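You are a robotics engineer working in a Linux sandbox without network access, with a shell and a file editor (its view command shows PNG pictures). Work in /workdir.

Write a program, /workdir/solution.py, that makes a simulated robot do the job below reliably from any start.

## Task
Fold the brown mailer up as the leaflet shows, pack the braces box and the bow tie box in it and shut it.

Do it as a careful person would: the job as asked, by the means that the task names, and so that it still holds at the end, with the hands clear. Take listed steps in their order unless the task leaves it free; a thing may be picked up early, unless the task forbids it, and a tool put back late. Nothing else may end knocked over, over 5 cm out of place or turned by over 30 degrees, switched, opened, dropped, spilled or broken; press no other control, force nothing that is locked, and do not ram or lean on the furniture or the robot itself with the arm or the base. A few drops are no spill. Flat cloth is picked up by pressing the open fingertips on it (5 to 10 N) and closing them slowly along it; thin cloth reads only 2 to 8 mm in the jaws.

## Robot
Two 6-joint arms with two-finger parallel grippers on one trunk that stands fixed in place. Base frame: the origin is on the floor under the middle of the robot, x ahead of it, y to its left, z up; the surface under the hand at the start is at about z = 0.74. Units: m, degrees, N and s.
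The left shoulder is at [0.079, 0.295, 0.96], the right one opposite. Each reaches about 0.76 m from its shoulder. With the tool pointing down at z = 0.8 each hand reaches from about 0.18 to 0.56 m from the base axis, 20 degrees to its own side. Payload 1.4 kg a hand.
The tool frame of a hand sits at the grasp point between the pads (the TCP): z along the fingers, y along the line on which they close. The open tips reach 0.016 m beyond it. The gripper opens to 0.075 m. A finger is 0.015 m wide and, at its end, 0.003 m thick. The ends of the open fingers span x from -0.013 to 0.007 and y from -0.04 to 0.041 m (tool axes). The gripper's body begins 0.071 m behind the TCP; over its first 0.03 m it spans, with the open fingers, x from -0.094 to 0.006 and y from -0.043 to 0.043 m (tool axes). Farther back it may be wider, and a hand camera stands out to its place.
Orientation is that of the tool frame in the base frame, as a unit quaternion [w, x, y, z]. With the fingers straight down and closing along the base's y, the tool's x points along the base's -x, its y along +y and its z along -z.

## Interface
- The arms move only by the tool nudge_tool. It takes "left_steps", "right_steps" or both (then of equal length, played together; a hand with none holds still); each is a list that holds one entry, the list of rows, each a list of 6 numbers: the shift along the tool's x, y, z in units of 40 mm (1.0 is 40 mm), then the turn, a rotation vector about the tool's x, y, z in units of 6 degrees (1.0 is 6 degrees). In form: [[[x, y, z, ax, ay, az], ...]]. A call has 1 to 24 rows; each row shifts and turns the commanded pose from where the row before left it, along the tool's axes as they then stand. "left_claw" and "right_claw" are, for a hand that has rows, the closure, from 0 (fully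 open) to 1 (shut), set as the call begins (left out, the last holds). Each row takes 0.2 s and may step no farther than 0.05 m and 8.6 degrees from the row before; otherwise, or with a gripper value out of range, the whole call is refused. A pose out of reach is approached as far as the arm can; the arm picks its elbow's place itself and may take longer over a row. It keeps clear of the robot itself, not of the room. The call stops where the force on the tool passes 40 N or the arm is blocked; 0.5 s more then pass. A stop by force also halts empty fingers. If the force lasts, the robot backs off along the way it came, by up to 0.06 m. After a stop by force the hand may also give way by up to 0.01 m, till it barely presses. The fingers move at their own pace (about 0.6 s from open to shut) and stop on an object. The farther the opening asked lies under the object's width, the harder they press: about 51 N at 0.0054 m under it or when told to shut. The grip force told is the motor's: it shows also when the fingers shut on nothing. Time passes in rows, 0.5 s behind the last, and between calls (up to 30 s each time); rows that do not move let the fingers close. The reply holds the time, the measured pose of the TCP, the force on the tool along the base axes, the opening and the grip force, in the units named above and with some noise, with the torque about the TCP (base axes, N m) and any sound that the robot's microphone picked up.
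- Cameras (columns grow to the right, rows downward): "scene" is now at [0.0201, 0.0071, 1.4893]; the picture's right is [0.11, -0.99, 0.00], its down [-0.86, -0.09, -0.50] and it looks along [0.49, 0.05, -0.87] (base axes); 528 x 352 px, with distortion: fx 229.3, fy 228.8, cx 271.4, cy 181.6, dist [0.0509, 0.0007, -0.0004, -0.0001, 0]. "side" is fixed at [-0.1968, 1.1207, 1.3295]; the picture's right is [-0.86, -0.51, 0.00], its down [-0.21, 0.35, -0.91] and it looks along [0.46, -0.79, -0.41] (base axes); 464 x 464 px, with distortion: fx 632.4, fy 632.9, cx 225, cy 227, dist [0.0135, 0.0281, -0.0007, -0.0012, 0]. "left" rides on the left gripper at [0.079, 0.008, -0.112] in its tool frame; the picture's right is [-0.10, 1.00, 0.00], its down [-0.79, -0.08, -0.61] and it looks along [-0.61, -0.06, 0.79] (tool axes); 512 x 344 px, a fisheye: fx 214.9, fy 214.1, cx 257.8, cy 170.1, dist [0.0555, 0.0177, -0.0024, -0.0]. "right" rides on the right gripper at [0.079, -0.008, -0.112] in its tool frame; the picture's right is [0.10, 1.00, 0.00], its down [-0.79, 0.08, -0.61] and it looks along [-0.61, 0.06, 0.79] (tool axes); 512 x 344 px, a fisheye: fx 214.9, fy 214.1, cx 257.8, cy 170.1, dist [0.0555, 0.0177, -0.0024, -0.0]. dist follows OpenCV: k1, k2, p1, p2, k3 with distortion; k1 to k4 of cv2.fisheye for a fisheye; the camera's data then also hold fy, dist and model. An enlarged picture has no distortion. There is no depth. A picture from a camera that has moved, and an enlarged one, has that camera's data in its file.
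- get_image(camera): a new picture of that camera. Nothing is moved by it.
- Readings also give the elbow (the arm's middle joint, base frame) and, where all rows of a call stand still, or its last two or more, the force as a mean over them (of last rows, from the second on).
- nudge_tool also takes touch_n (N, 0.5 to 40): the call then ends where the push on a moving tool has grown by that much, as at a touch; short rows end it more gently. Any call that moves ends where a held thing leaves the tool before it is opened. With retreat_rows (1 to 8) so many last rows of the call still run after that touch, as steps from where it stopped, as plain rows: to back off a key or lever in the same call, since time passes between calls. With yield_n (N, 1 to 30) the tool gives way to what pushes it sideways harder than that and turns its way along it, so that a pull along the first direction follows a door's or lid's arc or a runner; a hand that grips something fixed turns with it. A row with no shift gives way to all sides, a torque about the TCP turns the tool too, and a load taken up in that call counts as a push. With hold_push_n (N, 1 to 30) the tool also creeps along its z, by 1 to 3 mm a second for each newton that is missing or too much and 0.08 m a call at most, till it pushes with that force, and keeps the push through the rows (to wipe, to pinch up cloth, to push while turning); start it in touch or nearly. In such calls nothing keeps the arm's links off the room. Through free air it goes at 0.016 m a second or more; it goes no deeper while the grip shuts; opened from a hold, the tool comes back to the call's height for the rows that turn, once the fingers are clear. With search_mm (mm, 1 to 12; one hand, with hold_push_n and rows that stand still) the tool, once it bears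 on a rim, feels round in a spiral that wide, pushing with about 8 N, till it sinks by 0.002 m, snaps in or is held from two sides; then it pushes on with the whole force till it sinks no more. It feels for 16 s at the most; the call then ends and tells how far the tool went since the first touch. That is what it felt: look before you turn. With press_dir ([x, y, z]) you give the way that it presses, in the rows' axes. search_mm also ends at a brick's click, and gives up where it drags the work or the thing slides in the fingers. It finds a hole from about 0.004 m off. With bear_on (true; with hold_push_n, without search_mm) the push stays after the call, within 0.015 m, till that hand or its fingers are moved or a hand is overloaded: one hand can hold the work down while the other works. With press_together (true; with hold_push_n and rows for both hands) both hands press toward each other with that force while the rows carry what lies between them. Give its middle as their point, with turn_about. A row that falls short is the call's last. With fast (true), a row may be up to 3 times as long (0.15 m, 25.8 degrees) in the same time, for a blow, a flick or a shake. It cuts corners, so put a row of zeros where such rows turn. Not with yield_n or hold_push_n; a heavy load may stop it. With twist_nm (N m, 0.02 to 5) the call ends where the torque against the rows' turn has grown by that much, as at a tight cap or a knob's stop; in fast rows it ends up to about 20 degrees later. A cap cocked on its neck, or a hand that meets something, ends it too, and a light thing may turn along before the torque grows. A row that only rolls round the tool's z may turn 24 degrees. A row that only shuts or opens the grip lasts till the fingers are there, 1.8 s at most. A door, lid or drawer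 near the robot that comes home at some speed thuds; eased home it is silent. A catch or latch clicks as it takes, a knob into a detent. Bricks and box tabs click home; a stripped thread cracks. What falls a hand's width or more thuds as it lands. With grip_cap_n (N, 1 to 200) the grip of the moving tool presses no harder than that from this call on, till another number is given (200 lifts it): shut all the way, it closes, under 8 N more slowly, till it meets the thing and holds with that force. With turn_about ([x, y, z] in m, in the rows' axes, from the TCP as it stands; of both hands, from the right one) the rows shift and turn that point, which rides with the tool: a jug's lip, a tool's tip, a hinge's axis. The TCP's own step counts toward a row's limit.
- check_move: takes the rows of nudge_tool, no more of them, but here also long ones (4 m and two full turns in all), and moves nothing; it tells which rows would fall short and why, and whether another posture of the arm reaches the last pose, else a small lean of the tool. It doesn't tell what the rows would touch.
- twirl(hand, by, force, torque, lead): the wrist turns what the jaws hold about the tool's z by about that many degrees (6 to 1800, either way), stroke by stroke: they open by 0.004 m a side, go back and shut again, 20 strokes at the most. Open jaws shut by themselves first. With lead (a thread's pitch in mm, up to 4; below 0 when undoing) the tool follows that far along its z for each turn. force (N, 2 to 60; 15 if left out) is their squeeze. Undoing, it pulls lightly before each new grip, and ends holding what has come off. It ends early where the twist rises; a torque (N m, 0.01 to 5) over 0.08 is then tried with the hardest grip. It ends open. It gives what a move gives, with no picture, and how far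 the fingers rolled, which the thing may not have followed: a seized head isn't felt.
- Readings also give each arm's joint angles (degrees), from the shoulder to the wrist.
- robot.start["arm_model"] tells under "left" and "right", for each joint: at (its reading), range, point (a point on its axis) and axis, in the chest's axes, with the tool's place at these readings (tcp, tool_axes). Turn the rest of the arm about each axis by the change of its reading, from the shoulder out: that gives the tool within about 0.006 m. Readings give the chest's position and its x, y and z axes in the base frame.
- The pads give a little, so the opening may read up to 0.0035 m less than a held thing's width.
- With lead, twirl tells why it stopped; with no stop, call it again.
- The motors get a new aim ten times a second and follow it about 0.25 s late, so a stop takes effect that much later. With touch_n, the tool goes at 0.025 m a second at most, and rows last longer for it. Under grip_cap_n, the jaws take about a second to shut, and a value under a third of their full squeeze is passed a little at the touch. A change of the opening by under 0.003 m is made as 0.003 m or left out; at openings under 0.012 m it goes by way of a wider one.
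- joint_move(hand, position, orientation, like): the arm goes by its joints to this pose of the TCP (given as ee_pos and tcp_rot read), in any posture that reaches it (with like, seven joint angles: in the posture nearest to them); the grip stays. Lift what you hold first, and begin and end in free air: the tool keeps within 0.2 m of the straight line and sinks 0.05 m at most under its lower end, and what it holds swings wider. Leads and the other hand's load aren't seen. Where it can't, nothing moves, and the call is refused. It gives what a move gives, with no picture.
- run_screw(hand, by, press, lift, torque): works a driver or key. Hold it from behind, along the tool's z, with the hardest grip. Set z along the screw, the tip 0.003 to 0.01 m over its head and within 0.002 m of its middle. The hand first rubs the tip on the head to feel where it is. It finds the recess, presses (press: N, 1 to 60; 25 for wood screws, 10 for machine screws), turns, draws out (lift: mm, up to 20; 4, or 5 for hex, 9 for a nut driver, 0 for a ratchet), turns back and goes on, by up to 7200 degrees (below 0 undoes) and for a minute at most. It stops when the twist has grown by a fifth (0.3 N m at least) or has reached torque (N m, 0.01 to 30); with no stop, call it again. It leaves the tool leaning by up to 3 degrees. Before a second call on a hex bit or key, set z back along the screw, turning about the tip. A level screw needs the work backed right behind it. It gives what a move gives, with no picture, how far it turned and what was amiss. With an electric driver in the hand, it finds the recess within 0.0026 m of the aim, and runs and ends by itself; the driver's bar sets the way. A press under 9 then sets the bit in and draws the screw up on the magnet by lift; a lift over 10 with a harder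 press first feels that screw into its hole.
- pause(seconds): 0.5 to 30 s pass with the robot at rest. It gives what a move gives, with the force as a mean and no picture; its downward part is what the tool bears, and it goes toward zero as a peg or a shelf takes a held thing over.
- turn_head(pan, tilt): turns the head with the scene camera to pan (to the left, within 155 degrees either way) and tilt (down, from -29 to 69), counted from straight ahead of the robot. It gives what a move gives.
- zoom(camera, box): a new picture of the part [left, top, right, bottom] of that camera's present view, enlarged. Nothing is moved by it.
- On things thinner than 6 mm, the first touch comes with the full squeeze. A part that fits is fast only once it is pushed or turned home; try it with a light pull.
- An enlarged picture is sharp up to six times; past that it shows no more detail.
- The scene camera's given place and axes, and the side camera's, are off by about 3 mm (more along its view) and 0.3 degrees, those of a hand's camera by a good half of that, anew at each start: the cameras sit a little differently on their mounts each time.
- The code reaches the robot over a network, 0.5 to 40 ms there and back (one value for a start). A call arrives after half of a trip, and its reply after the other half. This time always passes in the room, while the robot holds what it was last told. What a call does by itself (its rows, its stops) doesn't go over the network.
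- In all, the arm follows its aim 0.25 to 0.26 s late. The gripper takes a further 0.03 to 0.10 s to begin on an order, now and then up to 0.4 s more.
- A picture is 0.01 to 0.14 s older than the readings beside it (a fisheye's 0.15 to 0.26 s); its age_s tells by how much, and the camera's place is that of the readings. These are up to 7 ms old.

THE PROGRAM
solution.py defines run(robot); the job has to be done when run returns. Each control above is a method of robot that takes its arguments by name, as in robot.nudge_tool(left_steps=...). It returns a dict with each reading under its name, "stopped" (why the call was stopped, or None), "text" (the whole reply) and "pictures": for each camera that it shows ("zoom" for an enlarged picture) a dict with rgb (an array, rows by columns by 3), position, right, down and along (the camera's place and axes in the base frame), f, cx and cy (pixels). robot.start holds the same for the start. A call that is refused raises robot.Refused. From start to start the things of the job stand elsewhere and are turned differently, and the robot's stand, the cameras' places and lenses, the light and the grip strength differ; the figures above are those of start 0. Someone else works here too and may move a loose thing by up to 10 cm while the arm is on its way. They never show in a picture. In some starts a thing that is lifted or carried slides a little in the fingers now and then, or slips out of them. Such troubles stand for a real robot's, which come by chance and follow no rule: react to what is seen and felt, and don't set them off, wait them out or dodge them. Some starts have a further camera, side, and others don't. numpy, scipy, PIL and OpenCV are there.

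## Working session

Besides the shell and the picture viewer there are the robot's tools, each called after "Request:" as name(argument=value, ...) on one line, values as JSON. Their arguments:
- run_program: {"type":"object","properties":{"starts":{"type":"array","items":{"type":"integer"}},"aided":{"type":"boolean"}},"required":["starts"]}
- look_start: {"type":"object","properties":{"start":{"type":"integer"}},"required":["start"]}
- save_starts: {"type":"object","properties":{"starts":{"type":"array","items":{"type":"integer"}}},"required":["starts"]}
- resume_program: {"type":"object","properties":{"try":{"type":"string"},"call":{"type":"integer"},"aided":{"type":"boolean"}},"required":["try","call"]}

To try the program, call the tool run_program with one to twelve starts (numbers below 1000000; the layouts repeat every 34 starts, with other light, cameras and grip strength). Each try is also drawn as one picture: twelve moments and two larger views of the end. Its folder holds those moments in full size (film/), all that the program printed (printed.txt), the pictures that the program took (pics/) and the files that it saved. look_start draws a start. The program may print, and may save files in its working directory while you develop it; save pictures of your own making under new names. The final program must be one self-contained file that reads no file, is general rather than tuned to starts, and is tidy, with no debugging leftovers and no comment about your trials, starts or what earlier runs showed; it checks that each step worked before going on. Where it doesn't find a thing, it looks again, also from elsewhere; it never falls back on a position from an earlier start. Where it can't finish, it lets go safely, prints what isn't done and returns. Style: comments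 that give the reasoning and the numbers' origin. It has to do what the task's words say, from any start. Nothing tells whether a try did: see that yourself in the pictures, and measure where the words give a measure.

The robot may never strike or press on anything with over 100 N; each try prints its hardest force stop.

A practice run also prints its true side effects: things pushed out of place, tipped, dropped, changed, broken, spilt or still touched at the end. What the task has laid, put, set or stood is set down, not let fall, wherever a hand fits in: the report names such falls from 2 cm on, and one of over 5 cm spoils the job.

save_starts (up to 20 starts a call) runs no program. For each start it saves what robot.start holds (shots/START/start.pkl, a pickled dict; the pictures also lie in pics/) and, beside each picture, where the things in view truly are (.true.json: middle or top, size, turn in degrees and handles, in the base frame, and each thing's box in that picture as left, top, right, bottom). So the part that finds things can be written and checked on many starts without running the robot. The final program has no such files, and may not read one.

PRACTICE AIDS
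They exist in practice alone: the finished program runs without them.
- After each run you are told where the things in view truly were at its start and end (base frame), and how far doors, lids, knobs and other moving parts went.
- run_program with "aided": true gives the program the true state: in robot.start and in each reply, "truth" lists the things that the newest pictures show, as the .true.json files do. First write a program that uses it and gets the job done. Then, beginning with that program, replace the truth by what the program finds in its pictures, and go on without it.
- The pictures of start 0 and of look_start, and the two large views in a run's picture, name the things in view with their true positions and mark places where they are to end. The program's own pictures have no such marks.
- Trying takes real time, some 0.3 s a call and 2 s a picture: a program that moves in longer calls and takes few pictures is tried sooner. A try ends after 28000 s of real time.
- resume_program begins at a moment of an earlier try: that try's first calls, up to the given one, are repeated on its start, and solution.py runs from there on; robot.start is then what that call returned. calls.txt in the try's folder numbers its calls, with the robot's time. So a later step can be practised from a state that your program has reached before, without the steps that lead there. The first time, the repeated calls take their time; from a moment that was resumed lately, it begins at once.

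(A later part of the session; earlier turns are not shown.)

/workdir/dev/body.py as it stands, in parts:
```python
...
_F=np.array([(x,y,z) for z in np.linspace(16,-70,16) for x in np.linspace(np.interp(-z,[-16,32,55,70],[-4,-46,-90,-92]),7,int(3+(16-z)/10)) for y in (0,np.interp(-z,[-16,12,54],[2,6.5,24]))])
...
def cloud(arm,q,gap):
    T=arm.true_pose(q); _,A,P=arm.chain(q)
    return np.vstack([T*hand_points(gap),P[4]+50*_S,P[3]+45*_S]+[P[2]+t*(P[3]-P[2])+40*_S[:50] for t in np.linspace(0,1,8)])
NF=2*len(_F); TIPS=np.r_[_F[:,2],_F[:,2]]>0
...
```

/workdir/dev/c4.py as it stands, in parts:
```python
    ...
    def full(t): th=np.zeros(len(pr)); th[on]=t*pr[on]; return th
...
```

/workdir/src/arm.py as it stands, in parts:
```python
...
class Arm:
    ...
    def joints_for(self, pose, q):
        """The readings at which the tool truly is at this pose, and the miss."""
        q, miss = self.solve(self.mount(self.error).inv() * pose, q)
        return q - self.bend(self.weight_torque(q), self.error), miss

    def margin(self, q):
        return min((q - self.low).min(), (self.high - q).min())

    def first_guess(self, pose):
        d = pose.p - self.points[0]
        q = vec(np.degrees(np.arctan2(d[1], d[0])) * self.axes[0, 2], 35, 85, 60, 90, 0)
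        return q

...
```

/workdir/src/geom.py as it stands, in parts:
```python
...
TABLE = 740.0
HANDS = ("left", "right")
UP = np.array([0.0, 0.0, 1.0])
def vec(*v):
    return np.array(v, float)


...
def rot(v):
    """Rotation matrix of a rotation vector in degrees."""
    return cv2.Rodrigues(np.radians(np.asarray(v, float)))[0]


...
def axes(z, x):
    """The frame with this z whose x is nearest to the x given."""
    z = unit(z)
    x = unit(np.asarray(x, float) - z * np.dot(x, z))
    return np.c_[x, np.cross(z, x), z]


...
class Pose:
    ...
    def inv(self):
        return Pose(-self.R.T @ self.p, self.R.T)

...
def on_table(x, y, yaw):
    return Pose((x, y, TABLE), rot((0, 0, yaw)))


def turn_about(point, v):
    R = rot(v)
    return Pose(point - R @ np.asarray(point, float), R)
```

```bash
cd /workdir; cat src/see.py; cat dev/dbg.py; cat solution.py
```

```text
from arm import *
# ---
CARD = 3.0


class Camera:
    def __init__(self, picture):
        self.rgb, self.model, self.dist = picture["rgb"], picture.get("model"), picture.get("dist")
        self.f = vec(picture["f"], picture.get("fy", picture["f"]))
        self.centre = vec(picture["cx"], picture["cy"])
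        self.pose = Pose(1000 * np.asarray(picture["position"]),
                         square_up(np.c_[picture["right"], picture["down"], picture["along"]]))
        smooth = cv2.GaussianBlur(self.rgb.astype(np.float32), (0, 0), 0.7) + 2
        self.green, self.green_red, self.blue_red = smooth[..., 1], smooth[..., 1] / smooth[..., 0], smooth[..., 2] / smooth[..., 0]

    def project(self, points, pose=None):
        x, y, z = ((pose or self.pose).inv() * np.atleast_2d(points)).T
        d = self.dist
        if self.model == "fisheye":
            r = np.hypot(x, y) + 1e-9
            t = np.arctan2(r, z)
            k = t * np.polyval([d[3], d[2], d[1], d[0], 1], t * t) / r
            u, v = x * k, y * k
        else:
            u, v = x / np.maximum(z, 1), y / np.maximum(z, 1)
            if d is not None:
                r2 = u * u + v * v
                k = np.polyval([d[4], d[1], d[0], 1], r2)
                u, v = (u * k + 2 * d[2] * u * v + d[3] * (r2 + 2 * u * u),
                        v * k + d[2] * (r2 + 2 * v * v) + 2 * d[3] * u * v)
        return self.centre + self.f * np.c_[u, v]

    def inside(self, uv, border=4):
        return (uv > border).all(-1) & (uv < vec(*self.rgb.shape[1::-1]) - 1 - border).all(-1)

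    def sample(self, image, uv):
        return map_coordinates(image, [uv[..., 1], uv[..., 0]], order=1, mode="nearest")


# The straight cuts of the blank's right half, front to back, and its floor slots.
CUTS = [[(11, -116.8), (89.8, -116.8)], [(89.8, -114.8), (116, -113), (141, -98.5), (141, -62.5)],
        [(141, -57.7), (154.3, -57.7)], [(154.3, -54), (218, -50.5), (218, -42)], [(218, -16), (218, 16)],
        [(218, 42), (218, 50.5), (154.3, 54)], [(154.3, 57.7), (141, 57.7)],
        [(141, 62.5), (141, 98.5), (116, 113), (91, 114.8)],
        [(95, 122), (110, 132), (122, 146), (133, 165), (133, 201), (82, 219), (82, 227)],
        [(77, 228), (77, 258)], [(55, 280), (0, 280)],
        [(84, 17.7), (84, 41.2)], [(88, 41.2), (88, 17.7)], [(84, -41.2), (84, -17.7)], [(88, -17.7), (88, -41.2)]]


def outline_samples(spacing=4):
    """Points on the flat blank's upper rim and the rim's direction there (card on the left)."""
    points, directions = [], []
    for cut in CUTS:
        for a, b in zip(np.array(cut[:-1], float), np.array(cut[1:], float)):
            length, d = np.linalg.norm(b - a), unit(b - a)
            for t in np.linspace(2, length - 2, max(2, int(length / spacing))):
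                x, y = a + t * d
                points += [(x, y, CARD), (-x, y, CARD)]
                directions += [(d[0], d[1], 0), (d[0], -d[1], 0)]
    return np.array(points), np.array(directions)


def find_rim(cam, uv, normal, reach):
    """Along each normal, the step from brown card to red table: its offset in px, and whether there is one."""
    t = np.arange(-reach - 3, reach + 3.01, 0.5)
    line = uv[:, None] + normal[:, None] * t[:, None]
    g, gr, br = (cam.sample(image, line) for image in (cam.green, cam.green_red, cam.blue_red))
    card = (gr > 0.68) & (gr < 0.97) & (br > 0.35) & (br < 0.8)
    drop = np.zeros_like(g)
    drop[:, 6:-6] = (g[:, 4:-8] - g[:, 8:-4]) / (g[:, 4:-8] + 10) * (
        card[:, :-12] & card[:, 2:-10] & ((gr[:, 12:] < 0.66) | (gr[:, 10:-2] < 0.66) | (g[:, 10:-2] < 0.55 * g[:, 2:-10])))
    red_beyond = np.cumsum((gr < 0.62)[:, ::-1], 1)[:, ::-1] > 0
    score = drop * red_beyond * np.exp(-0.25 * (t / reach) ** 2)
    i, k = np.arange(len(uv)), np.clip(score.argmax(1), 3, len(t) - 4)
    near = np.arange(-2, 3)
    w = np.maximum([g[i, k + j - 1] - g[i, k + j + 1] for j in near], 0) ** 2
    return t[k] + 0.5 * near @ w / (w.sum(0) + 1e-9), (score.max(1) > 0.1) & cam.inside(uv)


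def nudged(pose, x):
    return Pose(pose.p + x[:3], rot(x[3:]) @ pose.R)


def locate_camera(cam, guess, reaches=(24, 16, 10, 6, 4, 3, 3), samples=outline_samples()):
    """The camera's pose in the flat blank's frame, its information matrix and the counts of fitting and found rim points."""
    points, directions = samples
    x, prior = np.zeros(6), np.diag(1 / vec(10, 10, 10, 3.5, 3.5, 3.5) ** 2)
    for reach in reaches:
        pose = nudged(guess, x)
        uv = cam.project(points, pose)
        along = cam.project(points + directions, pose) - uv
        normal = np.c_[-along[:, 1], along[:, 0]] / np.linalg.norm(along, axis=1)[:, None]
        offset, found = find_rim(cam, uv, normal, reach)
        found &= (pose.inv() * points)[:, 2] > 20
        if found.sum() < 20:
            return guess, np.eye(6), 0, 0
        seen = (uv + normal * offset[:, None])[found]

        def misfit(x):
            return ((cam.project(points[found], nudged(guess, x)) - seen) * normal[found]).sum(1)

        for scale in (0.3, 0.3, 0.15, 0.15):
            r = misfit(x)
            J = np.array([(misfit(x + 0.01 * e) - r) / 0.01 for e in np.eye(6)]).T
            w = 1 / (1 + (r / (scale * reach)) ** 2)
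            information = J.T @ (J * w[:, None])
            x = x - np.linalg.solve(information + 0.15 * reach * prior, J.T @ (w * r) + 0.15 * reach * prior @ x)
    return nudged(guess, x), information, int((np.abs(misfit(x)) < 1).sum()), int(found.sum())


class Sight:
    """A hand camera's picture with the posture it was taken in."""

    def __init__(self, arm, picture):
        self.arm, self.cam, self.q, self.torque = arm, Camera(picture), arm.q, arm.weight_torque(arm.q)
        self.on_tool = arm.chain(arm.q)[0].inv() * self.cam.pose
        self.cam.pose = self.camera_pose(arm.error)

    def camera_pose(self, error):
        mount = Pose(self.on_tool.p + error[6:9], rot(error[9:12]) @ self.on_tool.R)
        return self.arm.true_pose(self.q, error, self.torque) * mount

    def match(self, blank):
        """Fits the flat blank's outline, starting over from turned guesses where the first does not hold."""
        guess, best = blank.inv() * self.camera_pose(self.arm.error), (None, None, 0, 0)
        for x in np.vstack([np.zeros(3), 3 * np.eye(3), -3 * np.eye(3)]):
            best = max(best, locate_camera(self.cam, nudged(guess, np.r_[0, 0, 0, x])), key=lambda fit: fit[2])
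            if best[2] > max(100, 0.85 * best[3]):
                self.on_blank = best[0]
                noise = 0.25 * np.linalg.inv(best[1]) + np.diag(vec(.4, .4, .4, .08, .08, .08) ** 2)
                self.weight = np.linalg.cholesky(np.linalg.inv(noise)).T
                return True
        return False

    def misfit(self, error, blank):
        expected = blank.inv() * self.camera_pose(error)
        return self.weight @ np.r_[self.on_blank.p - expected.p, rotvec(self.on_blank.R @ expected.R.T)]


def calibrate(arms, sights, blank):
    """Both arms' errors and the blank's place from pictures of the blank."""
    n, start = len(ERROR_MEAN), vec(blank.p[0], blank.p[1], blank.yaw)

    def unpack(x):
        return {h: ERROR_MEAN + ERROR_SPREAD * x[i * n:i * n + n] for i, h in enumerate(HANDS)}, on_table(*start + 10 * x[-3:])

    def misfit(x):
        errors, place = unpack(x)
        return np.concatenate([s.misfit(errors[s.arm.name], place) for s in sights] + [x])

    x = np.concatenate([(arms[h].error - ERROR_MEAN) / ERROR_SPREAD for h in HANDS] + [np.zeros(3)])
    fit = least_squares(misfit, x, method="lm", xtol=1e-3, ftol=1e-3)
    errors, blank = unpack(fit.x)
    for h in HANDS:
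        arms[h].error = errors[h]
    return blank, fit.cost
import sys,os,json,pickle,re; sys.path.insert(0,'/workdir/src')
from see import *
np.set_printoptions(precision=1,suppress=True,linewidth=200)
LOG=open('log.txt','w')
def log(*a): print(*a,file=LOG,flush=True)
AB={'front wall':'F','back wall':'B','lid':'lid','tuck flap':'tuck'}
for s_,c_ in (('left','l'),('right','r')):
    for n_,a_ in (('front ear','fe'),('back ear','be'),('outer wall','o'),('wall top','t'),('inner wall','i'),('lid wing','w')): AB[s_+' '+n_]=c_+a_
class Spy:
    """wraps the robot: keeps truth, logs odd replies"""
    def __init__(s,r):
        s.r=r; s.start={**pickle.load(open(f'/workdir/shots/{start_no()%34}/start.pkl','rb')),**r.start} if 'arm_model' not in r.start else r.start; s.Refused=r.Refused; s.n=0; s.T={}; s.seen=[]; s.note(r.start); s.cams={}; s.last=r.start
    def note(s,r):
        if 'truth' in r:
            s.seen=[t['name'].replace('brown mailer ','') for t in r['truth']]
            s.T.update(zip(s.seen,r['truth']))
    def __getattr__(s,name):
        def f(**k):
            s.n+=1; r=getattr(s.r,name)(**k); s.note(r)
            if name in('nudge_tool','joint_move','pause'):
                s.last=r
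                ex=[l for l in r['text'].split('\n') if l.strip() and not l.startswith(('time','left_','right_','chest','head','left joints','right joints','stops so far'))]
                if ex or r['stopped']: log('   >>',s.n,r['stopped'],ex)
            return r
        return f
    def A(s,*ks):
        d={AB[n]:s.T[n]['now'] for n in s.seen if n in AB}
        return ' '.join(f"{k}={d[k]:.0f}" if k in d else k+'=?' for k in (ks or sorted(d)))
    def a(s,k):
        return [s.T[n]['now'] for n in s.T if AB.get(n)==k][0]
    def box(s):
        t=s.T['brown mailer']; return f"c={np.array(t['centre'])*1000} yaw={t['yaw']} tilt={t['tilt']}"
    def snap(s,cam,P=None,rad=150,name=None):
        if cam not in s.cams or P is None or cam in HANDS: p=s.get_image(camera=cam)['pictures'][cam]; s.cams[cam]=Camera(p)
        if P is not None:
            c=s.cams[cam]; u,v=c.project(P)[0]; r=rad*c.f[0]/np.linalg.norm(P-c.pose.p); H,W=c.rgb.shape[:2]; w=r*W/H
            p=s.zoom(camera=cam,box=[float(max(0,u-w)),float(max(0,v-r)),float(min(W,u+w)),float(min(H,v+r))])['pictures']['zoom']
        if name: cv2.imwrite(name+'.png',p['rgb'][:,:,::-1])
        return p
def start_no(): return int(re.search(r'start(\d+)',os.getcwd()).group(1))
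DOWN=np.diag([-1.,1,-1])
def rest(h): return Pose((300,420*(1 if h=='left' else -1),1000),DOWN)
def views(arm,B,n=8):
    C=[]
    for dx,dy in ((-60,60),(40,60),(-60,-40),(40,-40),(0,0)):
        for yaw in range(-160,161,40):
            for tilt in ((0,0),(0,35),(35,0),(-35,0),(0,-25)):
                R=rot((0,0,yaw))@DOWN@rot((*tilt,0)); P=Pose(B.p+(dx,dy*arm.side,110),R)
                c=P*(79,0,-112); al=R@(-0.61,0,0.79)
                if al[2]>-0.55 or np.linalg.norm(c+al*(TABLE-c[2])/al[2]-B*(0,30,0))>120 or (P*(-44,0,-190))[0]<240: continue
                q,miss=arm.joints_for(P,arm.first_guess(P))
                if miss<1 and arm.margin(q)>8: C.append((q,P))
    Q=np.array([c[0] for c in C])*(2,2,2,1,1,.5); I=[int(np.argmin(np.linalg.norm(Q-Q.mean(0),axis=1)))]
    while len(I)<n: I.append(int(np.argmax(np.linalg.norm(Q[:,None]-Q[I],axis=2).min(1))))
    return [C[i][1] for i in sorted(I,key=lambda i:C[i][0][5])]
def setup(robot):
    r=Spy(robot); H=Hands(r); f=f'/workdir/dev/cal{start_no()}.pkl'
    for h in HANDS: H.jump(h,rest(h))
    if 'dry' in os.getcwd() and not os.path.exists(f):
        t=r.T['brown mailer']; return r,H,on_table(t['centre'][0]*1000,t['centre'][1]*1000,t['yaw'])
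    if not os.path.exists(f):
        t=r.T['brown mailer']; B=on_table(t['centre'][0]*1000,t['centre'][1]*1000,t['yaw']); S=[]
        for h in HANDS:
            for P in views(H.arms[h],B):
                H.jump(h,P); H.call('pause',seconds=0.5); s=Sight(H.arms[h],H.call('get_image',camera=h)['pictures'][h])
                if s.match(B): S.append(s)
            H.jump(h,rest(h))
        B,cost=calibrate(H.arms,S,B); log('cal',len(S),cost,B.p,B.yaw)
        pickle.dump(({h:H.arms[h].error for h in HANDS},B),open(f,'wb'))
    e,B=pickle.load(open(f,'rb'))
    for h in HANDS: H.arms[h].error=e[h]; H.jump(h,rest(h))
    return r,H,B
TIP=vec(1.5,0,16)
def at(B,p,z,x,off=TIP):
    R=B.R@axes(z,x); return Pose(B*p-R@vec(*off),R)
def where(H,h,B,off=TIP): return B.inv()*(H.arms[h].pose*vec(*off))
import sys; sys.path.insert(0,'/workdir/dev')
from dbg import *
def run(robot):
    r,H,B=setup(robot)
    H.call('turn_head',pan=-20,tilt=55)
    hold=lambda z:at(B,(-20,0,z),(0.6,0,-1),(0,-1,0))
    H.jump('left',hold(80)); H.move({'left':[hold(8)]},gaps={'left':0})
    H.move({'left':(hold(3),-20*UP)})
    r.snap('scene',B*(200,0,0),150)
    ks=('ro','rt','ri'); hz=lambda:round(sum(r.a(k)*l for k,l in zip(ks,(124,63,56)))/57.3,1)
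    def L(d,z,t,fr=0,fz=0,lean=0):
        R=rot((0,0,-15*min(1,t/30)))@rot((0,t,0))@axes((0,0,-1),(0,-1,0))
        return B*Pose(vec(217+d,0,z)-R@o,R),B.R@vec(-fr,0,fz)
    mv=lambda *w,**k:H.move({'right':list(w)},point=o,**k)
    W=lambda:(where(H,'right',B,o)-(217,0,0))[::2]
    s=-np.sign(axes((0,0,-1),(0,-1,0))[0,1]); o=vec(1.5,2*s,16)
    H.jump('right',L(10,70,0)[0])
    for t,g,z,fz in [(55,14,0,-2),(55,14,0.7,0),(45,14,0,-2),(62,14,0,-2),(35,14,0,-2),(55,30,0,-4),(55,0,0,-2)]:
        o=vec(1.5,2*s,16)
        mv(L(6,30,2),gaps={'right':0}); mv(L(5,10,2),L(3,3,2))
        mv(L(1,0,2,0,-3),L(0,0,2,3,-3),L(0,0,2,4,-4),L(0,0,2,4,-4),step=3); w0=W()
        mv(L(0,0,2,4),L(-1,20,-4,4),step=3); h1=hz()
        mv(L(0,3,2,3),L(6,2,2),L(10,10,2),step=3); h2=hz()
        o=vec(1.5,-s*(g/2+2),16)
        mv(L(16,20,t),gaps={'right':g}); mv(L(12,3,t),L(8,z,t,0,fz),L(8,z,t,0,fz)); w1=W()
        mv(L(-4,z,t,0,fz),step=2); h3=hz(); w2=W()
        mv(L(-14,z,t,0,fz),step=2); h4=hz(); w3=W()
        mv(L(-14,15,t),step=4); h5=hz()
        log(t,g,z,fz,w0,'lift',h1,'left',h2,'wedge',w1,w2,h3,w3,h4,'up',h5)
        if t==55 and z==0 and g==14: r.snap('right',None,name='s0')
        mv(L(20,15,t),L(20,40,20)); o=vec(1.5,2*s,16); mv(L(-15,30,0),gaps={'right':0}); mv(L(-15,3,0,0,-3),L(-15,30,0))
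```

View /workdir/v/leaf.png

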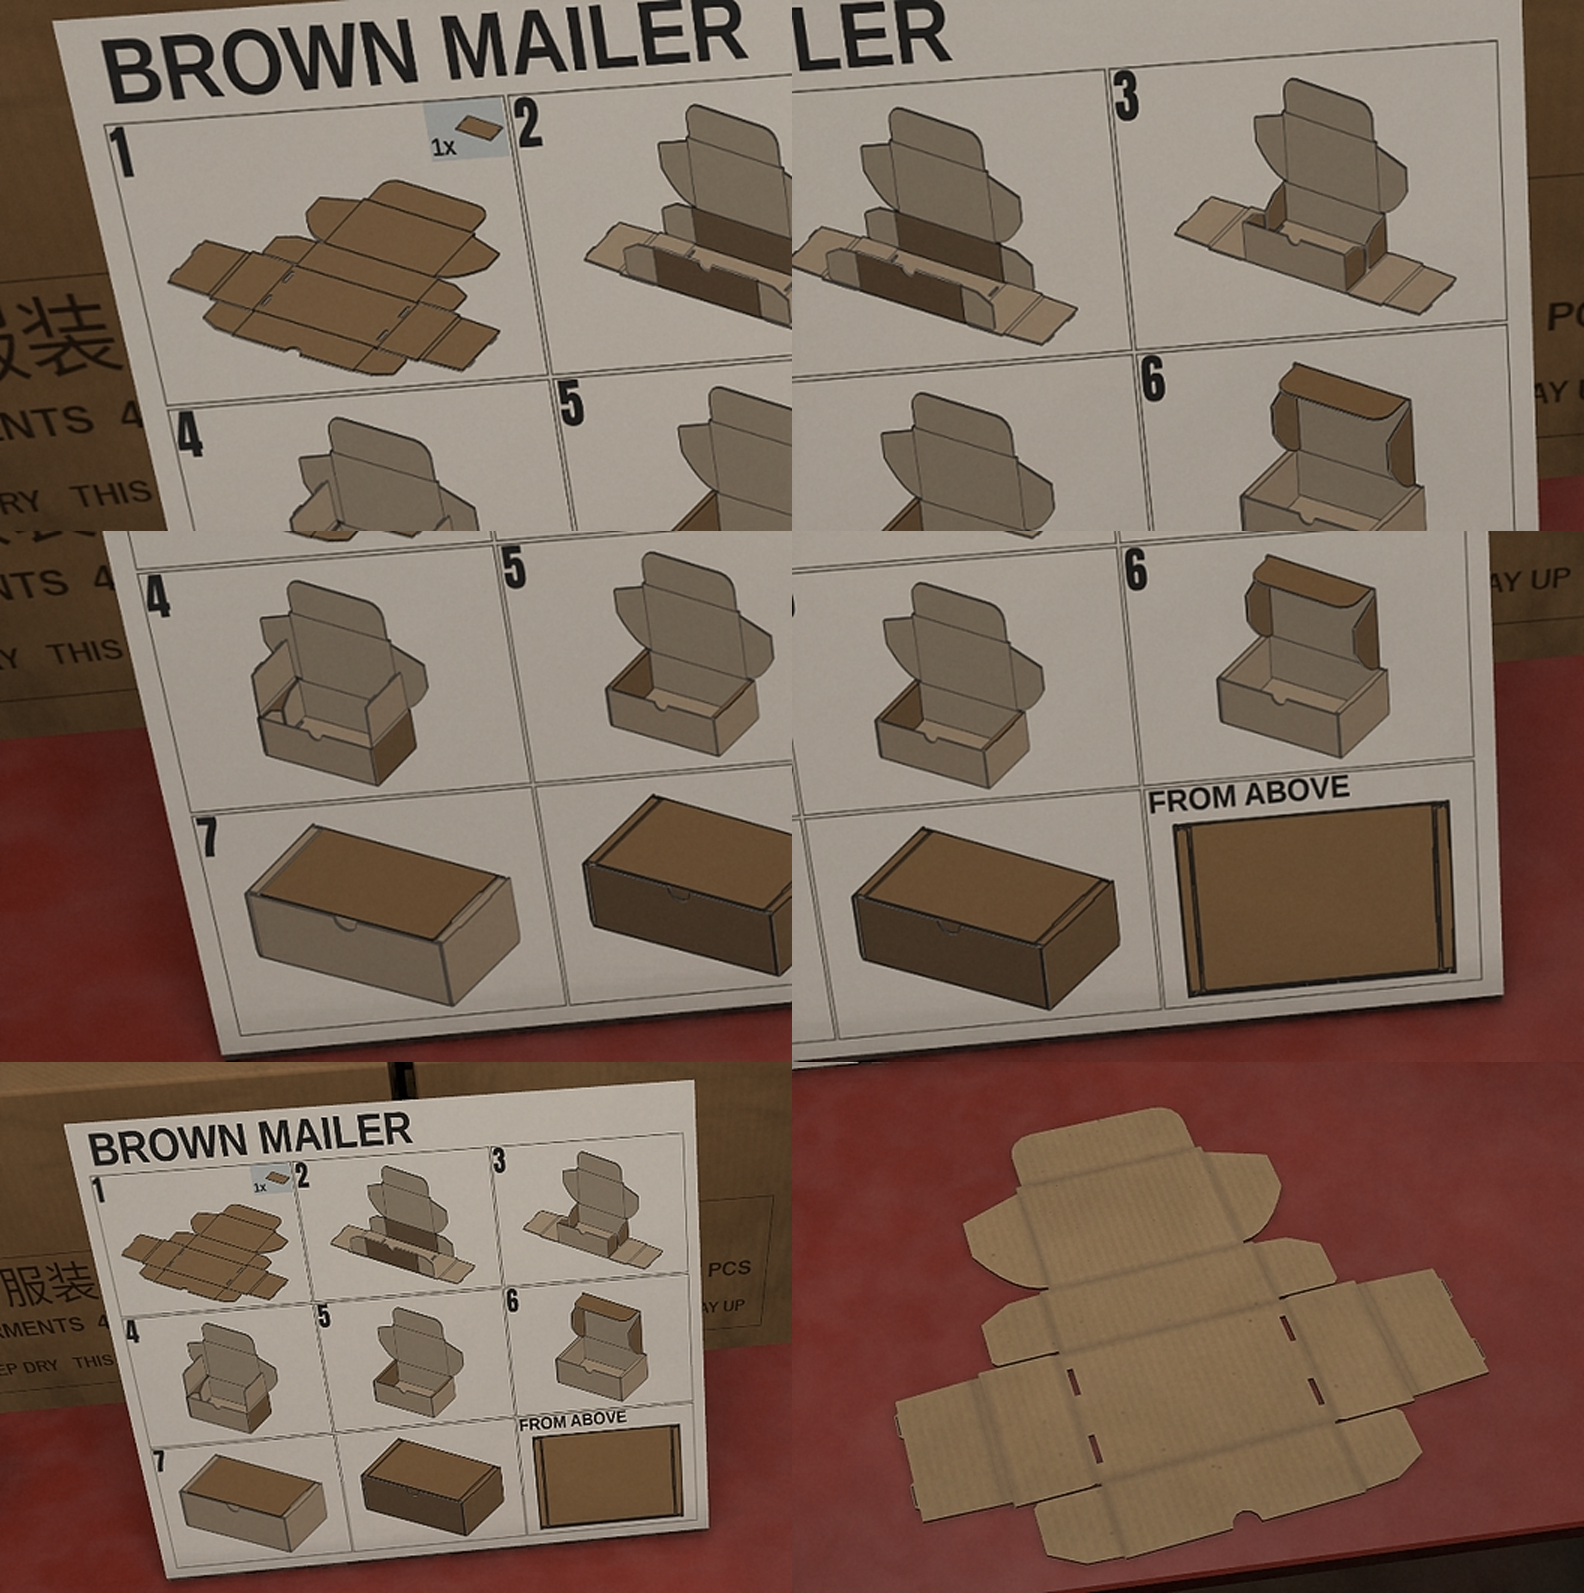

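View /workdir/v/blank.png

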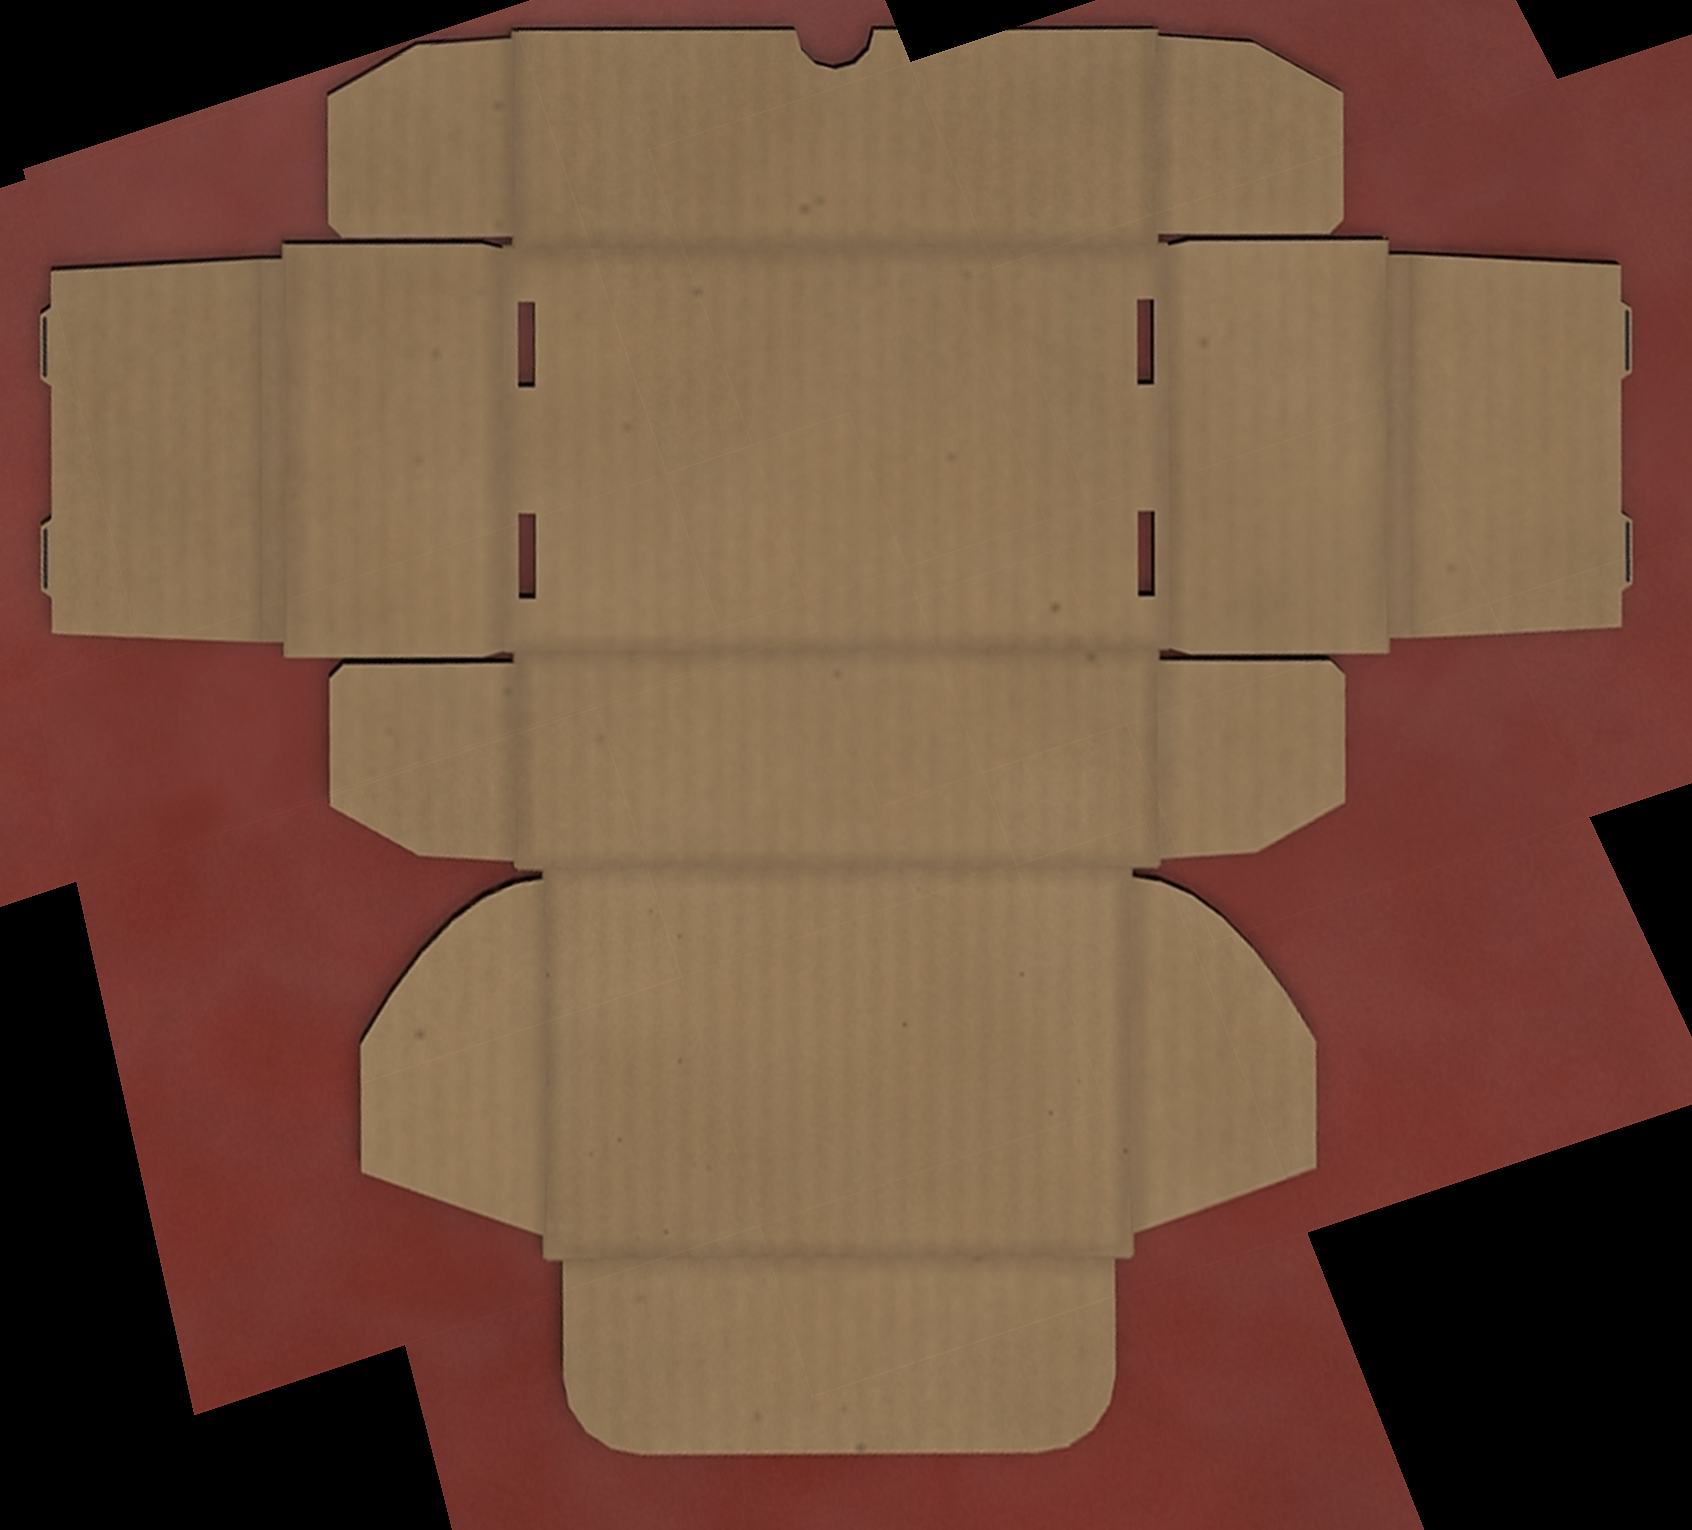

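```bash
cd /workdir; cat dev/dry.py dev/body.py dev/mont.py dev/L dev/top.py; python3 -c "
import json
t=json.load(open('shots/33/pics/000_scene.true.json'))
for x in (t if isinstance(t,list) else t.get('things',t)): print(x)
" | cut -c1-420 | head -40
```

```text
"""dry run of solution.py against a perfect kinematic robot (reach check only)"""
import sys,os,pickle,runpy; sys.path.insert(0,'/workdir/src')
sys.path.insert(0,'/workdir/dev')
from body import *
import inspect
n=int(sys.argv[1]); d=f'/tmp/dry_start{n}'; os.makedirs(d,exist_ok=True); os.chdir(d)
SEEN=set()
class Dry:
    Refused=Exception
    def __init__(s):
        s.start=pickle.load(open(f'/workdir/shots/{n}/start.pkl','rb')); s.A={h:Arm(h,s.start) for h in HANDS}
        import json; T=json.load(open(f'/workdir/shots/{n}/pics/000_scene.true.json')); s.start['truth']=T if isinstance(T,list) else T['things']
        s.state=dict(s.start,stopped=None,text='')
        for a in s.A.values(): a.read(s.start)
    def put(s,h,P,q=None):
        a=s.A[h]; a.q=a.solve(P,a.q if q is None else q)[0]; a.reading=P; x,y,z,w=Rotation.from_matrix(P.R).as_quat()
        s.state.update({h+'_ee_pos':P.p/1000,h+'_tcp_rot':[w,x,y,z],h+'_joint angles':np.insert(a.q,2,0)})
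    def joint_move(s,hand,position,orientation,like):
        w,x,y,z=orientation; q=np.array(like)[JOINTS]
        if s.A[hand].margin(q)<0: print('JUMP out of range',hand,q.round())
        s.put(hand,Pose(1000*vec(*position),Rotation.from_quat([x,y,z,w]).as_matrix()),q); return s.state
    def nudge_tool(s,**k):
        for h in HANDS:
            if h+'_claw' in k: s.A[h].gap=75*(1-k[h+'_claw']); s.state[h+'_finger_gap']=s.A[h].gap/1000
        n=max(len(k.get(h+'_steps',[[]])[0]) for h in HANDS); worst={}
        for i in range(n):
            for h in HANDS:
                if h+'_steps' in k: row=k[h+'_steps'][0][i]; s.put(h,s.A[h].reading*Pose(40*vec(*row[:3]),rot(6*vec(*row[3:]))))
            if i%3==0 or i==n-1:
                c=clear({h:cloud(s.A[h],s.A[h].q,s.A[h].gap) for h in HANDS}); c.update({h[0]+'joint':2.5*s.A[h].margin(s.A[h].q) for h in HANDS})
                for a,b in c.items(): worst[a]=min(worst.get(a,1e9),b)
        bad={a:round(b/(2.5 if 'joint' in a else 1)) for a,b in worst.items() if b<(-15 if 'table' in a else 15)}
        if bad:
            ln='/'.join(f'{f.function}:{f.lineno}' for f in inspect.stack()[::-1] if f.filename.endswith(('solution.py','job.py','fold.py')))
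            if (ln,tuple(bad)) not in SEEN: print(ln,bad); SEEN.add((ln,tuple(bad)))
        return s.state
    def zoom(s,**k): return dict(s.state,pictures={'zoom':s.start['pictures']['scene']})
    def __getattr__(s,name): return lambda **k:s.state
runpy.run_path('/workdir/solution.py')['run'](Dry()); print('dry ok')
import sys; sys.path.insert(0,'/workdir/src')
from see import *
from scipy.spatial import cKDTree
def _box(a,b,s=9):
    g=np.stack(np.meshgrid(*[np.linspace(u,v,max(2,int((v-u)/s)+1)) for u,v in zip(a,b)],indexing='ij'),-1).reshape(-1,3)
    return g[(np.isclose(g,a)|np.isclose(g,b)).any(1)]
_F=np.array([(x,y,z) for z in np.linspace(16,-70,16) for x in np.linspace(np.interp(-z,[-16,32,55,70],[-4,-46,-90,-92]),7,int(3+(16-z)/10)) for y in (0,np.interp(-z,[-16,12,54],[2,6.5,24]))])
_A=np.radians(np.arange(0,360,20))
_REST=np.vstack([_box((-94,-43,-101),(6,43,-71)),[(-44+30*np.cos(a),30*np.sin(a),z) for a in _A for z in range(-190,-100,10)],_box((68,-20,-134),(100,20,-102)),_box((-15,-6,-132),(70,6,-120))])
def hand_points(gap): return np.vstack([_F+(0,gap/2,0),_F*(1,-1,1)-(0,gap/2,0),_REST])
_S=np.array([unit(v) for v in np.random.default_rng(0).normal(size=(120,3))])
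def cloud(arm,q,gap):
    T=arm.true_pose(q); _,A,P=arm.chain(q)
    return np.vstack([T*hand_points(gap),P[4]+50*_S,P[3]+45*_S]+[P[2]+t*(P[3]-P[2])+40*_S[:50] for t in np.linspace(0,1,8)])
NF=2*len(_F); TIPS=np.r_[_F[:,2],_F[:,2]]>0
def clear(C):
    out={'hands':cKDTree(C['left']).query(C['right'])[0].min()}
    for h in HANDS:
        c=C[h]; out[h[0]+'table']=np.r_[c[:NF][~TIPS,2],c[NF:,2]].min()-TABLE
        out[h[0]+'plat']=np.hypot(np.maximum(c[:,0]-160,0),np.maximum(c[:,2]-900,0)).min()
    return out
import sys,glob,cv2,numpy as np,os
# usage: mont.py out cols scale pattern...   (patterns relative to newest run unless they hold a /)
out,cols,sc=sys.argv[1],int(sys.argv[2]),float(sys.argv[3])
run=sorted(glob.glob('/workdir/runs/*'),key=lambda d:int(os.path.basename(d).split('_')[0]))[-1]
fs=[]
for p in sys.argv[4:]: fs+=sorted(glob.glob(p if p.startswith(('/','runs')) else run+'/'+p))
ims=[]
for f in fs:
    im=cv2.imread(f); W,H=int(528*sc),int(354*sc); k=min(W/im.shape[1],H/im.shape[0]); im=cv2.resize(im,None,fx=k,fy=k,interpolation=cv2.INTER_CUBIC if k>1 else cv2.INTER_AREA)
    if os.environ.get('G'): im=(255*(im/255.)**float(os.environ['G'])).astype(np.uint8)
    c=np.zeros((H,W,3),np.uint8); c[:im.shape[0],:im.shape[1]]=im[:H,:W]
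    cv2.putText(c,(os.path.basename(os.path.dirname(f))+' ' if os.environ.get('D') else '')+os.path.basename(f)[:-4],(4,14),0,0.45,(0,255,255),1); ims.append(c)
while len(ims)%cols: ims.append(np.zeros_like(ims[0]))
cv2.imwrite('/workdir/v/'+out+'.png',np.vstack([np.hstack(ims[i:i+cols]) for i in range(0,len(ims),cols)])); print(run,len(fs))
#!/bin/bash
cd /workdir; d=$(ls -d runs/* | sort -t/ -k2 -n | tail -1); cat $d/log.txt | cut -c1-${W:-220}; grep -A12 Traceback $d/printed.txt
import sys; sys.path.insert(0,'/workdir/src')
from see import *
import pickle,json
ims=[]
for n in range(34):
    s=pickle.load(open(f'/workdir/shots/{n}/start.pkl','rb')); c=Camera(s['pictures']['scene'])
    X,Y=np.meshgrid(np.arange(900,100,-4.),np.arange(600,-600,-4.),indexing='ij')
    uv=c.project(np.c_[X.ravel(),Y.ravel(),np.full(X.size,TABLE)]).reshape(*X.shape,2).astype(np.float32)
    im=cv2.remap(c.rgb[:,:,::-1].copy(),uv[...,0],uv[...,1],cv2.INTER_LINEAR)
    for x in (200,400,600,800): cv2.line(im,(0,(900-x)//4),(300,(900-x)//4),(0,200,200),1) if x in(400,) else cv2.line(im,(145,(900-x)//4),(155,(900-x)//4),(0,255,255),1)
    cv2.putText(im,str(n),(3,14),0,0.5,(0,255,255),1); ims.append(im)
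ims+= [ims[0]*0]*2
cv2.imwrite('/workdir/v/m.png',np.vstack([np.hstack(ims[i:i+6]) for i in range(0,36,6)]))
{'name': 'brown mailer', 'centre': [0.35, -0.066, 0.741], 'size': [0.186, 0.113, 0.003], 'yaw': -94.0, 'tilt': 0, 'foot_top_z': [0.74, 0.743], 'box': [246, 170, 303, 205]}
{'name': 'braces box', 'centre': [0.349, -0.449, 0.749], 'size': [0.12, 0.052, 0.018], 'yaw': 81.0, 'tilt': 0, 'foot_top_z': [0.74, 0.758], 'box': [365, 164, 406, 179]}
{'name': 'brown mailer inside', 'top': [0.354, -0.066, 0.743], 'size': [0.142, 0.086], 'yaw': -94.0}
{'name': 'bow tie box', 'centre': [0.418, 0.261, 0.749], 'size': [0.11, 0.055, 0.018], 'yaw': -157.0, 'tilt': 0, 'foot_top_z': [0.74, 0.758], 'box': [160, 165, 190, 199]}
{'name': 'brown mailer right inner wall', 'centre': [0.336, -0.256, 0.741], 'handles': [[0.334, -0.279, 0.741]], 'moves': 'turns', 'axis': [-1.0, 0.07, 0.0], 'pivot': [0.338, -0.226, 0.741], 'now': 0.0, 'shut_open': [90.0, 0.0], 'box': [318, 169, 341, 199]}
{'name': 'brown mailer left wall top', 'centre': [0.362, 0.092, 0.741], 'moves': 'turns', 'axis': [1.0, -0.07, 0.0], 'pivot': [0.361, 0.088, 0.741], 'now': 0.0, 'shut_open': [90.0, 0.0], 'box': [225, 176, 228, 206]}
{'name': 'brown mailer left outer wall', 'centre': [0.359, 0.058, 0.741], 'moves': 'turns', 'axis': [1.0, -0.07, 0.0], 'pivot': [0.357, 0.027, 0.741], 'now': -0.0, 'shut_open': [90.0, 0.0], 'box': [228, 174, 246, 207]}
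{'name': 'brown mailer left front ear', 'centre': [0.273, 0.055, 0.741], 'handles': [[0.278, 0.074, 0.741]], 'moves': 'turns', 'axis': [1.0, -0.07, 0.0], 'pivot': [0.269, 0.03, 0.741], 'now': -0.0, 'shut_open': [90.0, 0.0], 'box': [232, 206, 248, 223]}
{'name': 'brown mailer right wall top', 'centre': [0.338, -0.223, 0.741], 'moves': 'turns', 'axis': [-1.0, 0.07, 0.0], 'pivot': [0.338, -0.22, 0.741], 'now': 0.0, 'shut_open': [90.0, 0.0], 'box': [317, 170, 323, 199]}
{'name': 'brown mailer left inner wall', 'centre': [0.364, 0.125, 0.741], 'handles': [[0.366, 0.147, 0.741]], 'moves': 'turns', 'axis': [1.0, -0.07, 0.0], 'pivot': [0.362, 0.095, 0.741], 'now': 0.0, 'shut_open': [90.0, 0.0], 'box': [207, 176, 226, 207]}
{'name': 'brown mailer right outer wall', 'centre': [0.341, -0.189, 0.741], 'moves': 'turns', 'axis': [-1.0, 0.07, 0.0], 'pivot': [0.343, -0.159, 0.741], 'now': -0.0, 'shut_open': [90.0, 0.0], 'box': [299, 169, 322, 201]}
{'name': 'brown mailer right back ear', 'centre': [0.427, -0.187, 0.741], 'handles': [[0.421, -0.206, 0.741]], 'moves': 'turns', 'axis': [-1.0, 0.07, 0.0], 'pivot': [0.431, -0.162, 0.741], 'now': 0.0, 'shut_open': [90.0, 0.0], 'box': [296, 156, 313, 170]}
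{'name': 'brown mailer left back ear', 'centre': [0.444, 0.042, 0.741], 'handles': [[0.441, 0.062, 0.741]], 'moves': 'turns', 'axis': [1.0, -0.07, 0.0], 'pivot': [0.444, 0.017, 0.741], 'now': 0.0, 'shut_open': [90.0, 0.0], 'box': [231, 160, 246, 174]}
{'name': 'brown mailer right front ear', 'centre': [0.256, -0.174, 0.741], 'handles': [[0.258, -0.194, 0.741]], 'moves': 'turns', 'axis': [-1.0, 0.07, 0.0], 'pivot': [0.256, -0.149, 0.741], 'now': -0.0, 'shut_open': [90.0, 0.0], 'box': [302, 201, 320, 218]}
{'name': 'brown mailer front wall', 'centre': [0.263, -0.059, 0.741], 'moves': 'turns', 'axis': [0.07, 1.0, 0.0], 'pivot': [0.293, -0.062, 0.741], 'now': -0.0, 'shut_open': [90.0, 0.0], 'box': [247, 201, 305, 223]}
{'name': 'brown mailer back wall', 'centre': [0.437, -0.072, 0.741], 'moves': 'turns', 'axis': [-0.07, -1.0, 0.0], 'pivot': [0.406, -0.07, 0.741], 'now': -0.0, 'shut_open': [90.0, 0.0], 'box': [246, 156, 298, 174]}
```

```bash
cd /workdir; cat > src/mailer.py <<'EOF'
from geom import *
# ---
# The mailer as measured in pictures of the flat blank. Its frame: the origin lies under the middle of
# the floor, y runs toward the lid, x to the right. For each panel: the panel it hangs on, the way it
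# runs from its crease, the crease's distance from the origin, and the outline. Only the right half is
# listed: a panel that spans the middle gives half its outline, the others have a mirrored twin.
CARD = 3.0
LAYOUT = {
    "floor": (None, None, 0, [(93.3, -56.5), (93.3, 56.5)]),
    "front": ("floor", (0, -1), 56.5, [(0, -106), (8, -109), (11, -116.8), (89.8, -116.8), (89.8, -56.5)]),
    "back": ("floor", (0, 1), 56.5, [(89.8, 56.5), (89.8, 117.5)]),
    "lid": ("back", (0, 1), 117.5, [(82, 117.5), (82, 227.2)]),
    "tuck": ("lid", (0, 1), 227.2, [(77, 227.2), (77, 258), (74, 269), (66, 277), (55, 280)]),
    "front ear": ("front", (1, 0), 89.8, [(89.8, -114.8), (116, -113), (141, -98.5), (141, -62.5), (137.5, -58.8), (89.8, -58.8)]),
    "back ear": ("back", (1, 0), 89.8, [(89.8, 58.8), (137.5, 58.8), (141, 62.5), (141, 98.5), (116, 113), (89.8, 114.8)]),
    "wing": ("lid", (1, 0), 82, [(82, 119.5), (95, 122), (110, 132), (122, 146), (133, 165), (133, 201), (82, 219)]),
    "outer wall": ("floor", (1, 0), 93.3, [(93.3, -57.7), (154.3, -57.7), (154.3, 57.7), (93.3, 57.7)]),
    "wall top": ("outer wall", (1, 0), 154.3, [(154.3, -54), (161.1, -54), (161.1, 54), (154.3, 54)]),
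    "inner wall": ("wall top", (1, 0), 161.1, [(161.1, -54), (218, -50.5), (218, 50.5), (161.1, 54)]),
}


def build_panels():
    """name -> (parent, a point on the crease, the crease's axis, the outline anticlockwise)."""
    panels = {}
    for name, (parent, way, distance, outline) in LAYOUT.items():
        way, right = vec(*way or (0, 1), 0), np.array(outline, float)
        left = right[::-1] * (-1, 1)
        if way[0] == 0:
            halves = [(name, parent, way, np.vstack([right, left[left[:, 0] < 0]]))]
        else:
            halves = [(f"{hand} {name}", parent if parent in panels else f"{hand} {parent}", w, o)
                      for hand, w, o in (("right", way, right), ("left", -way, left))]
        for key, above, w, o in halves:
            panels[key] = (above, w * distance + UP * CARD / 2, np.cross(w, UP), o)
    return panels


PANELS = build_panels()


def panel_poses(folds):
    """Each panel's displacement from its flat place, for these crease angles (0 where left out)."""
    poses = {None: Pose()}
    for name, (parent, point, axis, _) in PANELS.items():
        poses[name] = poses[parent] * turn_about(point, axis * folds[name]) if folds.get(name) else poses[parent]
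    return poses
EOF
cat >> dev/body.py <<'EOF'
from mailer import *
def _fill(o,s=5):
    g=np.stack(np.meshgrid(np.arange(o[:,0].min(),o[:,0].max(),s),np.arange(o[:,1].min(),o[:,1].max(),s)),-1).reshape(-1,2)
    g=[p for p in g if cv2.pointPolygonTest(o.astype(np.float32),tuple(map(float,p)),False)>=0]
    g+=[a+t*(b-a) for a,b in zip(o,np.roll(o,-1,0)) for t in np.linspace(0,1,int(np.linalg.norm(b-a)/3)+2)]
    return np.c_[np.array(g),np.full(len(g),1.5)]
FILL={k:_fill(p[3]) for k,p in PANELS.items()}
def card_cloud(folds,names=None):
    T=panel_poses(folds); return np.vstack([T[k]*FILL[k] for k in (names or PANELS)])
START=__import__('pickle').load(open('/workdir/shots/33/start.pkl','rb'))
ARMS={h:Arm(h,START) for h in HANDS}
def tool(B,p,back,cam,off=(1.5,0,16)):
    R=B.R@axes(-vec(*back),cam); return Pose(B*vec(*p)-R@vec(*off),R)
def orient(tilt,yaw,roll):
    """tilt from vertical toward +x, then yaw (positive: back end toward the robot), roll about the tool"""
    R=rot((0,0,-yaw))@rot((0,tilt,0))@rot((0,0,yaw*0+roll)); return R@UP,R@vec(0,-1,0)
def rate(B,P,trees,gap=0,hand='right',skip=28):
    a=ARMS[hand]; q,miss=a.joints_for(P,a.first_guess(P))
    if miss>1: return None
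    c=cloud(a,q,gap); m=np.ones(len(c),bool); m[:NF]=np.r_[_F[:,2],_F[:,2]]<16-skip
    return dict(j=min(a.margin(q),q[2]-30),tab=c[NF:,2].min()-TABLE,plat=np.hypot(np.maximum(c[:,0]-160,0),np.maximum(c[:,2]-900,0)).min(),
                card=min(t.query(B.inv()*c[m])[0].min() for t in trees) if trees else 99,q=q)
def show(res,n=8):
    for sc,k,r in sorted(res,key=lambda x:-x[0])[:n]: print(round(sc),k,{a:np.round(b).astype(int).tolist() for a,b in r.items()})
EOF
cat > /tmp/s1.py <<'EOF'
import sys; sys.path.insert(0,'/workdir/dev')
from body import *
for X in (355,380):
  B=on_table(X,0,-90)
  trees=[cKDTree(card_cloud({'back':a},['back','lid','tuck','right wing','right back ear','left wing'])) for a in (90,105,120,135)]
  for p in ((30,-35,3),(60,-35,3),(80,-30,3)):
    res=[]
    for t in range(35,66,5):
      for y in range(0,91,15):
        for ro in range(-90,181,15):
            r=rate(B,tool(B,p,*orient(t,y,ro)),trees)
            if r: res.append((min(2*r['j'],r['tab'],r['plat'],r['card']),(t,y,ro),r))
    print(X,p); show(res,3)
EOF
time python3 /tmp/s1.py
```

```text
355 (30, -35, 3)
2 (40, 60, 165) {'j': 34, 'tab': 42, 'plat': 6, 'card': 2, 'q': [60, 31, 141, -28, 108, -50]}
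2 (35, 90, 180) {'j': 56, 'tab': 50, 'plat': 18, 'card': 2, 'q': [64, 38, 119, 5, 120, -31]}
2 (45, 90, 150) {'j': 49, 'tab': 37, 'plat': 7, 'card': 2, 'q': [65, 37, 124, -4, 129, -3]}
355 (60, -35, 3)
3 (35, 45, -30) {'j': 8, 'tab': 26, 'plat': 33, 'card': 3, 'q': [32, 30, 154, -38, 82, 110]}
3 (40, 60, 165) {'j': 28, 'tab': 42, 'plat': 6, 'card': 3, 'q': [57, 29, 147, -33, 107, -53]}
2 (35, 90, 180) {'j': 48, 'tab': 50, 'plat': 18, 'card': 2, 'q': [61, 34, 127, 0, 120, -33]}
355 (80, -30, 3)
9 (60, 30, 0) {'j': 13, 'tab': 9, 'plat': 10, 'card': 10, 'q': [15, 50, 154, -75, 52, 64]}
5 (60, 30, 15) {'j': 15, 'tab': 10, 'plat': 11, 'card': 5, 'q': [16, 47, 155, -73, 53, 50]}
4 (60, 15, 0) {'j': 32, 'tab': 9, 'plat': 34, 'card': 4, 'q': [12, 46, 143, -48, 39, 46]}
380 (30, -35, 3)
7 (45, 75, 180) {'j': 41, 'tab': 34, 'plat': 7, 'card': 12, 'q': [62, 38, 134, -26, 121, -52]}
6 (50, 90, 165) {'j': 45, 'tab': 26, 'plat': 10, 'card': 6, 'q': [64, 41, 123, -12, 133, -21]}
6 (60, 15, 180) {'j': 4, 'tab': 9, 'plat': 6, 'card': 8, 'q': [33, 50, 153, -76, 54, -114]}
380 (60, -35, 3)
6 (50, 90, 165) {'j': 44, 'tab': 26, 'plat': 9, 'card': 6, 'q': [62, 39, 131, -19, 132, -24]}
5 (45, 60, -15) {'j': 9, 'tab': 18, 'plat': 5, 'card': 10, 'q': [35, 38, 157, -59, 93, 109]}
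5 (50, 45, -15) {'j': 20, 'tab': 8, 'plat': 17, 'card': 5, 'q': [26, 43, 155, -67, 75, 93]}
380 (80, -30, 3)
9 (60, 30, 0) {'j': 20, 'tab': 9, 'plat': 35, 'card': 10, 'q': [14, 49, 149, -68, 51, 63]}
8 (55, 45, 0) {'j': 13, 'tab': 18, 'plat': 17, 'card': 8, 'q': [21, 46, 156, -75, 70, 76]}
7 (60, 45, 15) {'j': 4, 'tab': 10, 'plat': 10, 'card': 8, 'q': [21, 50, 157, -84, 69, 63]}
real	1m39.009s
user	1m38.510s
sys	0m0.080s
```

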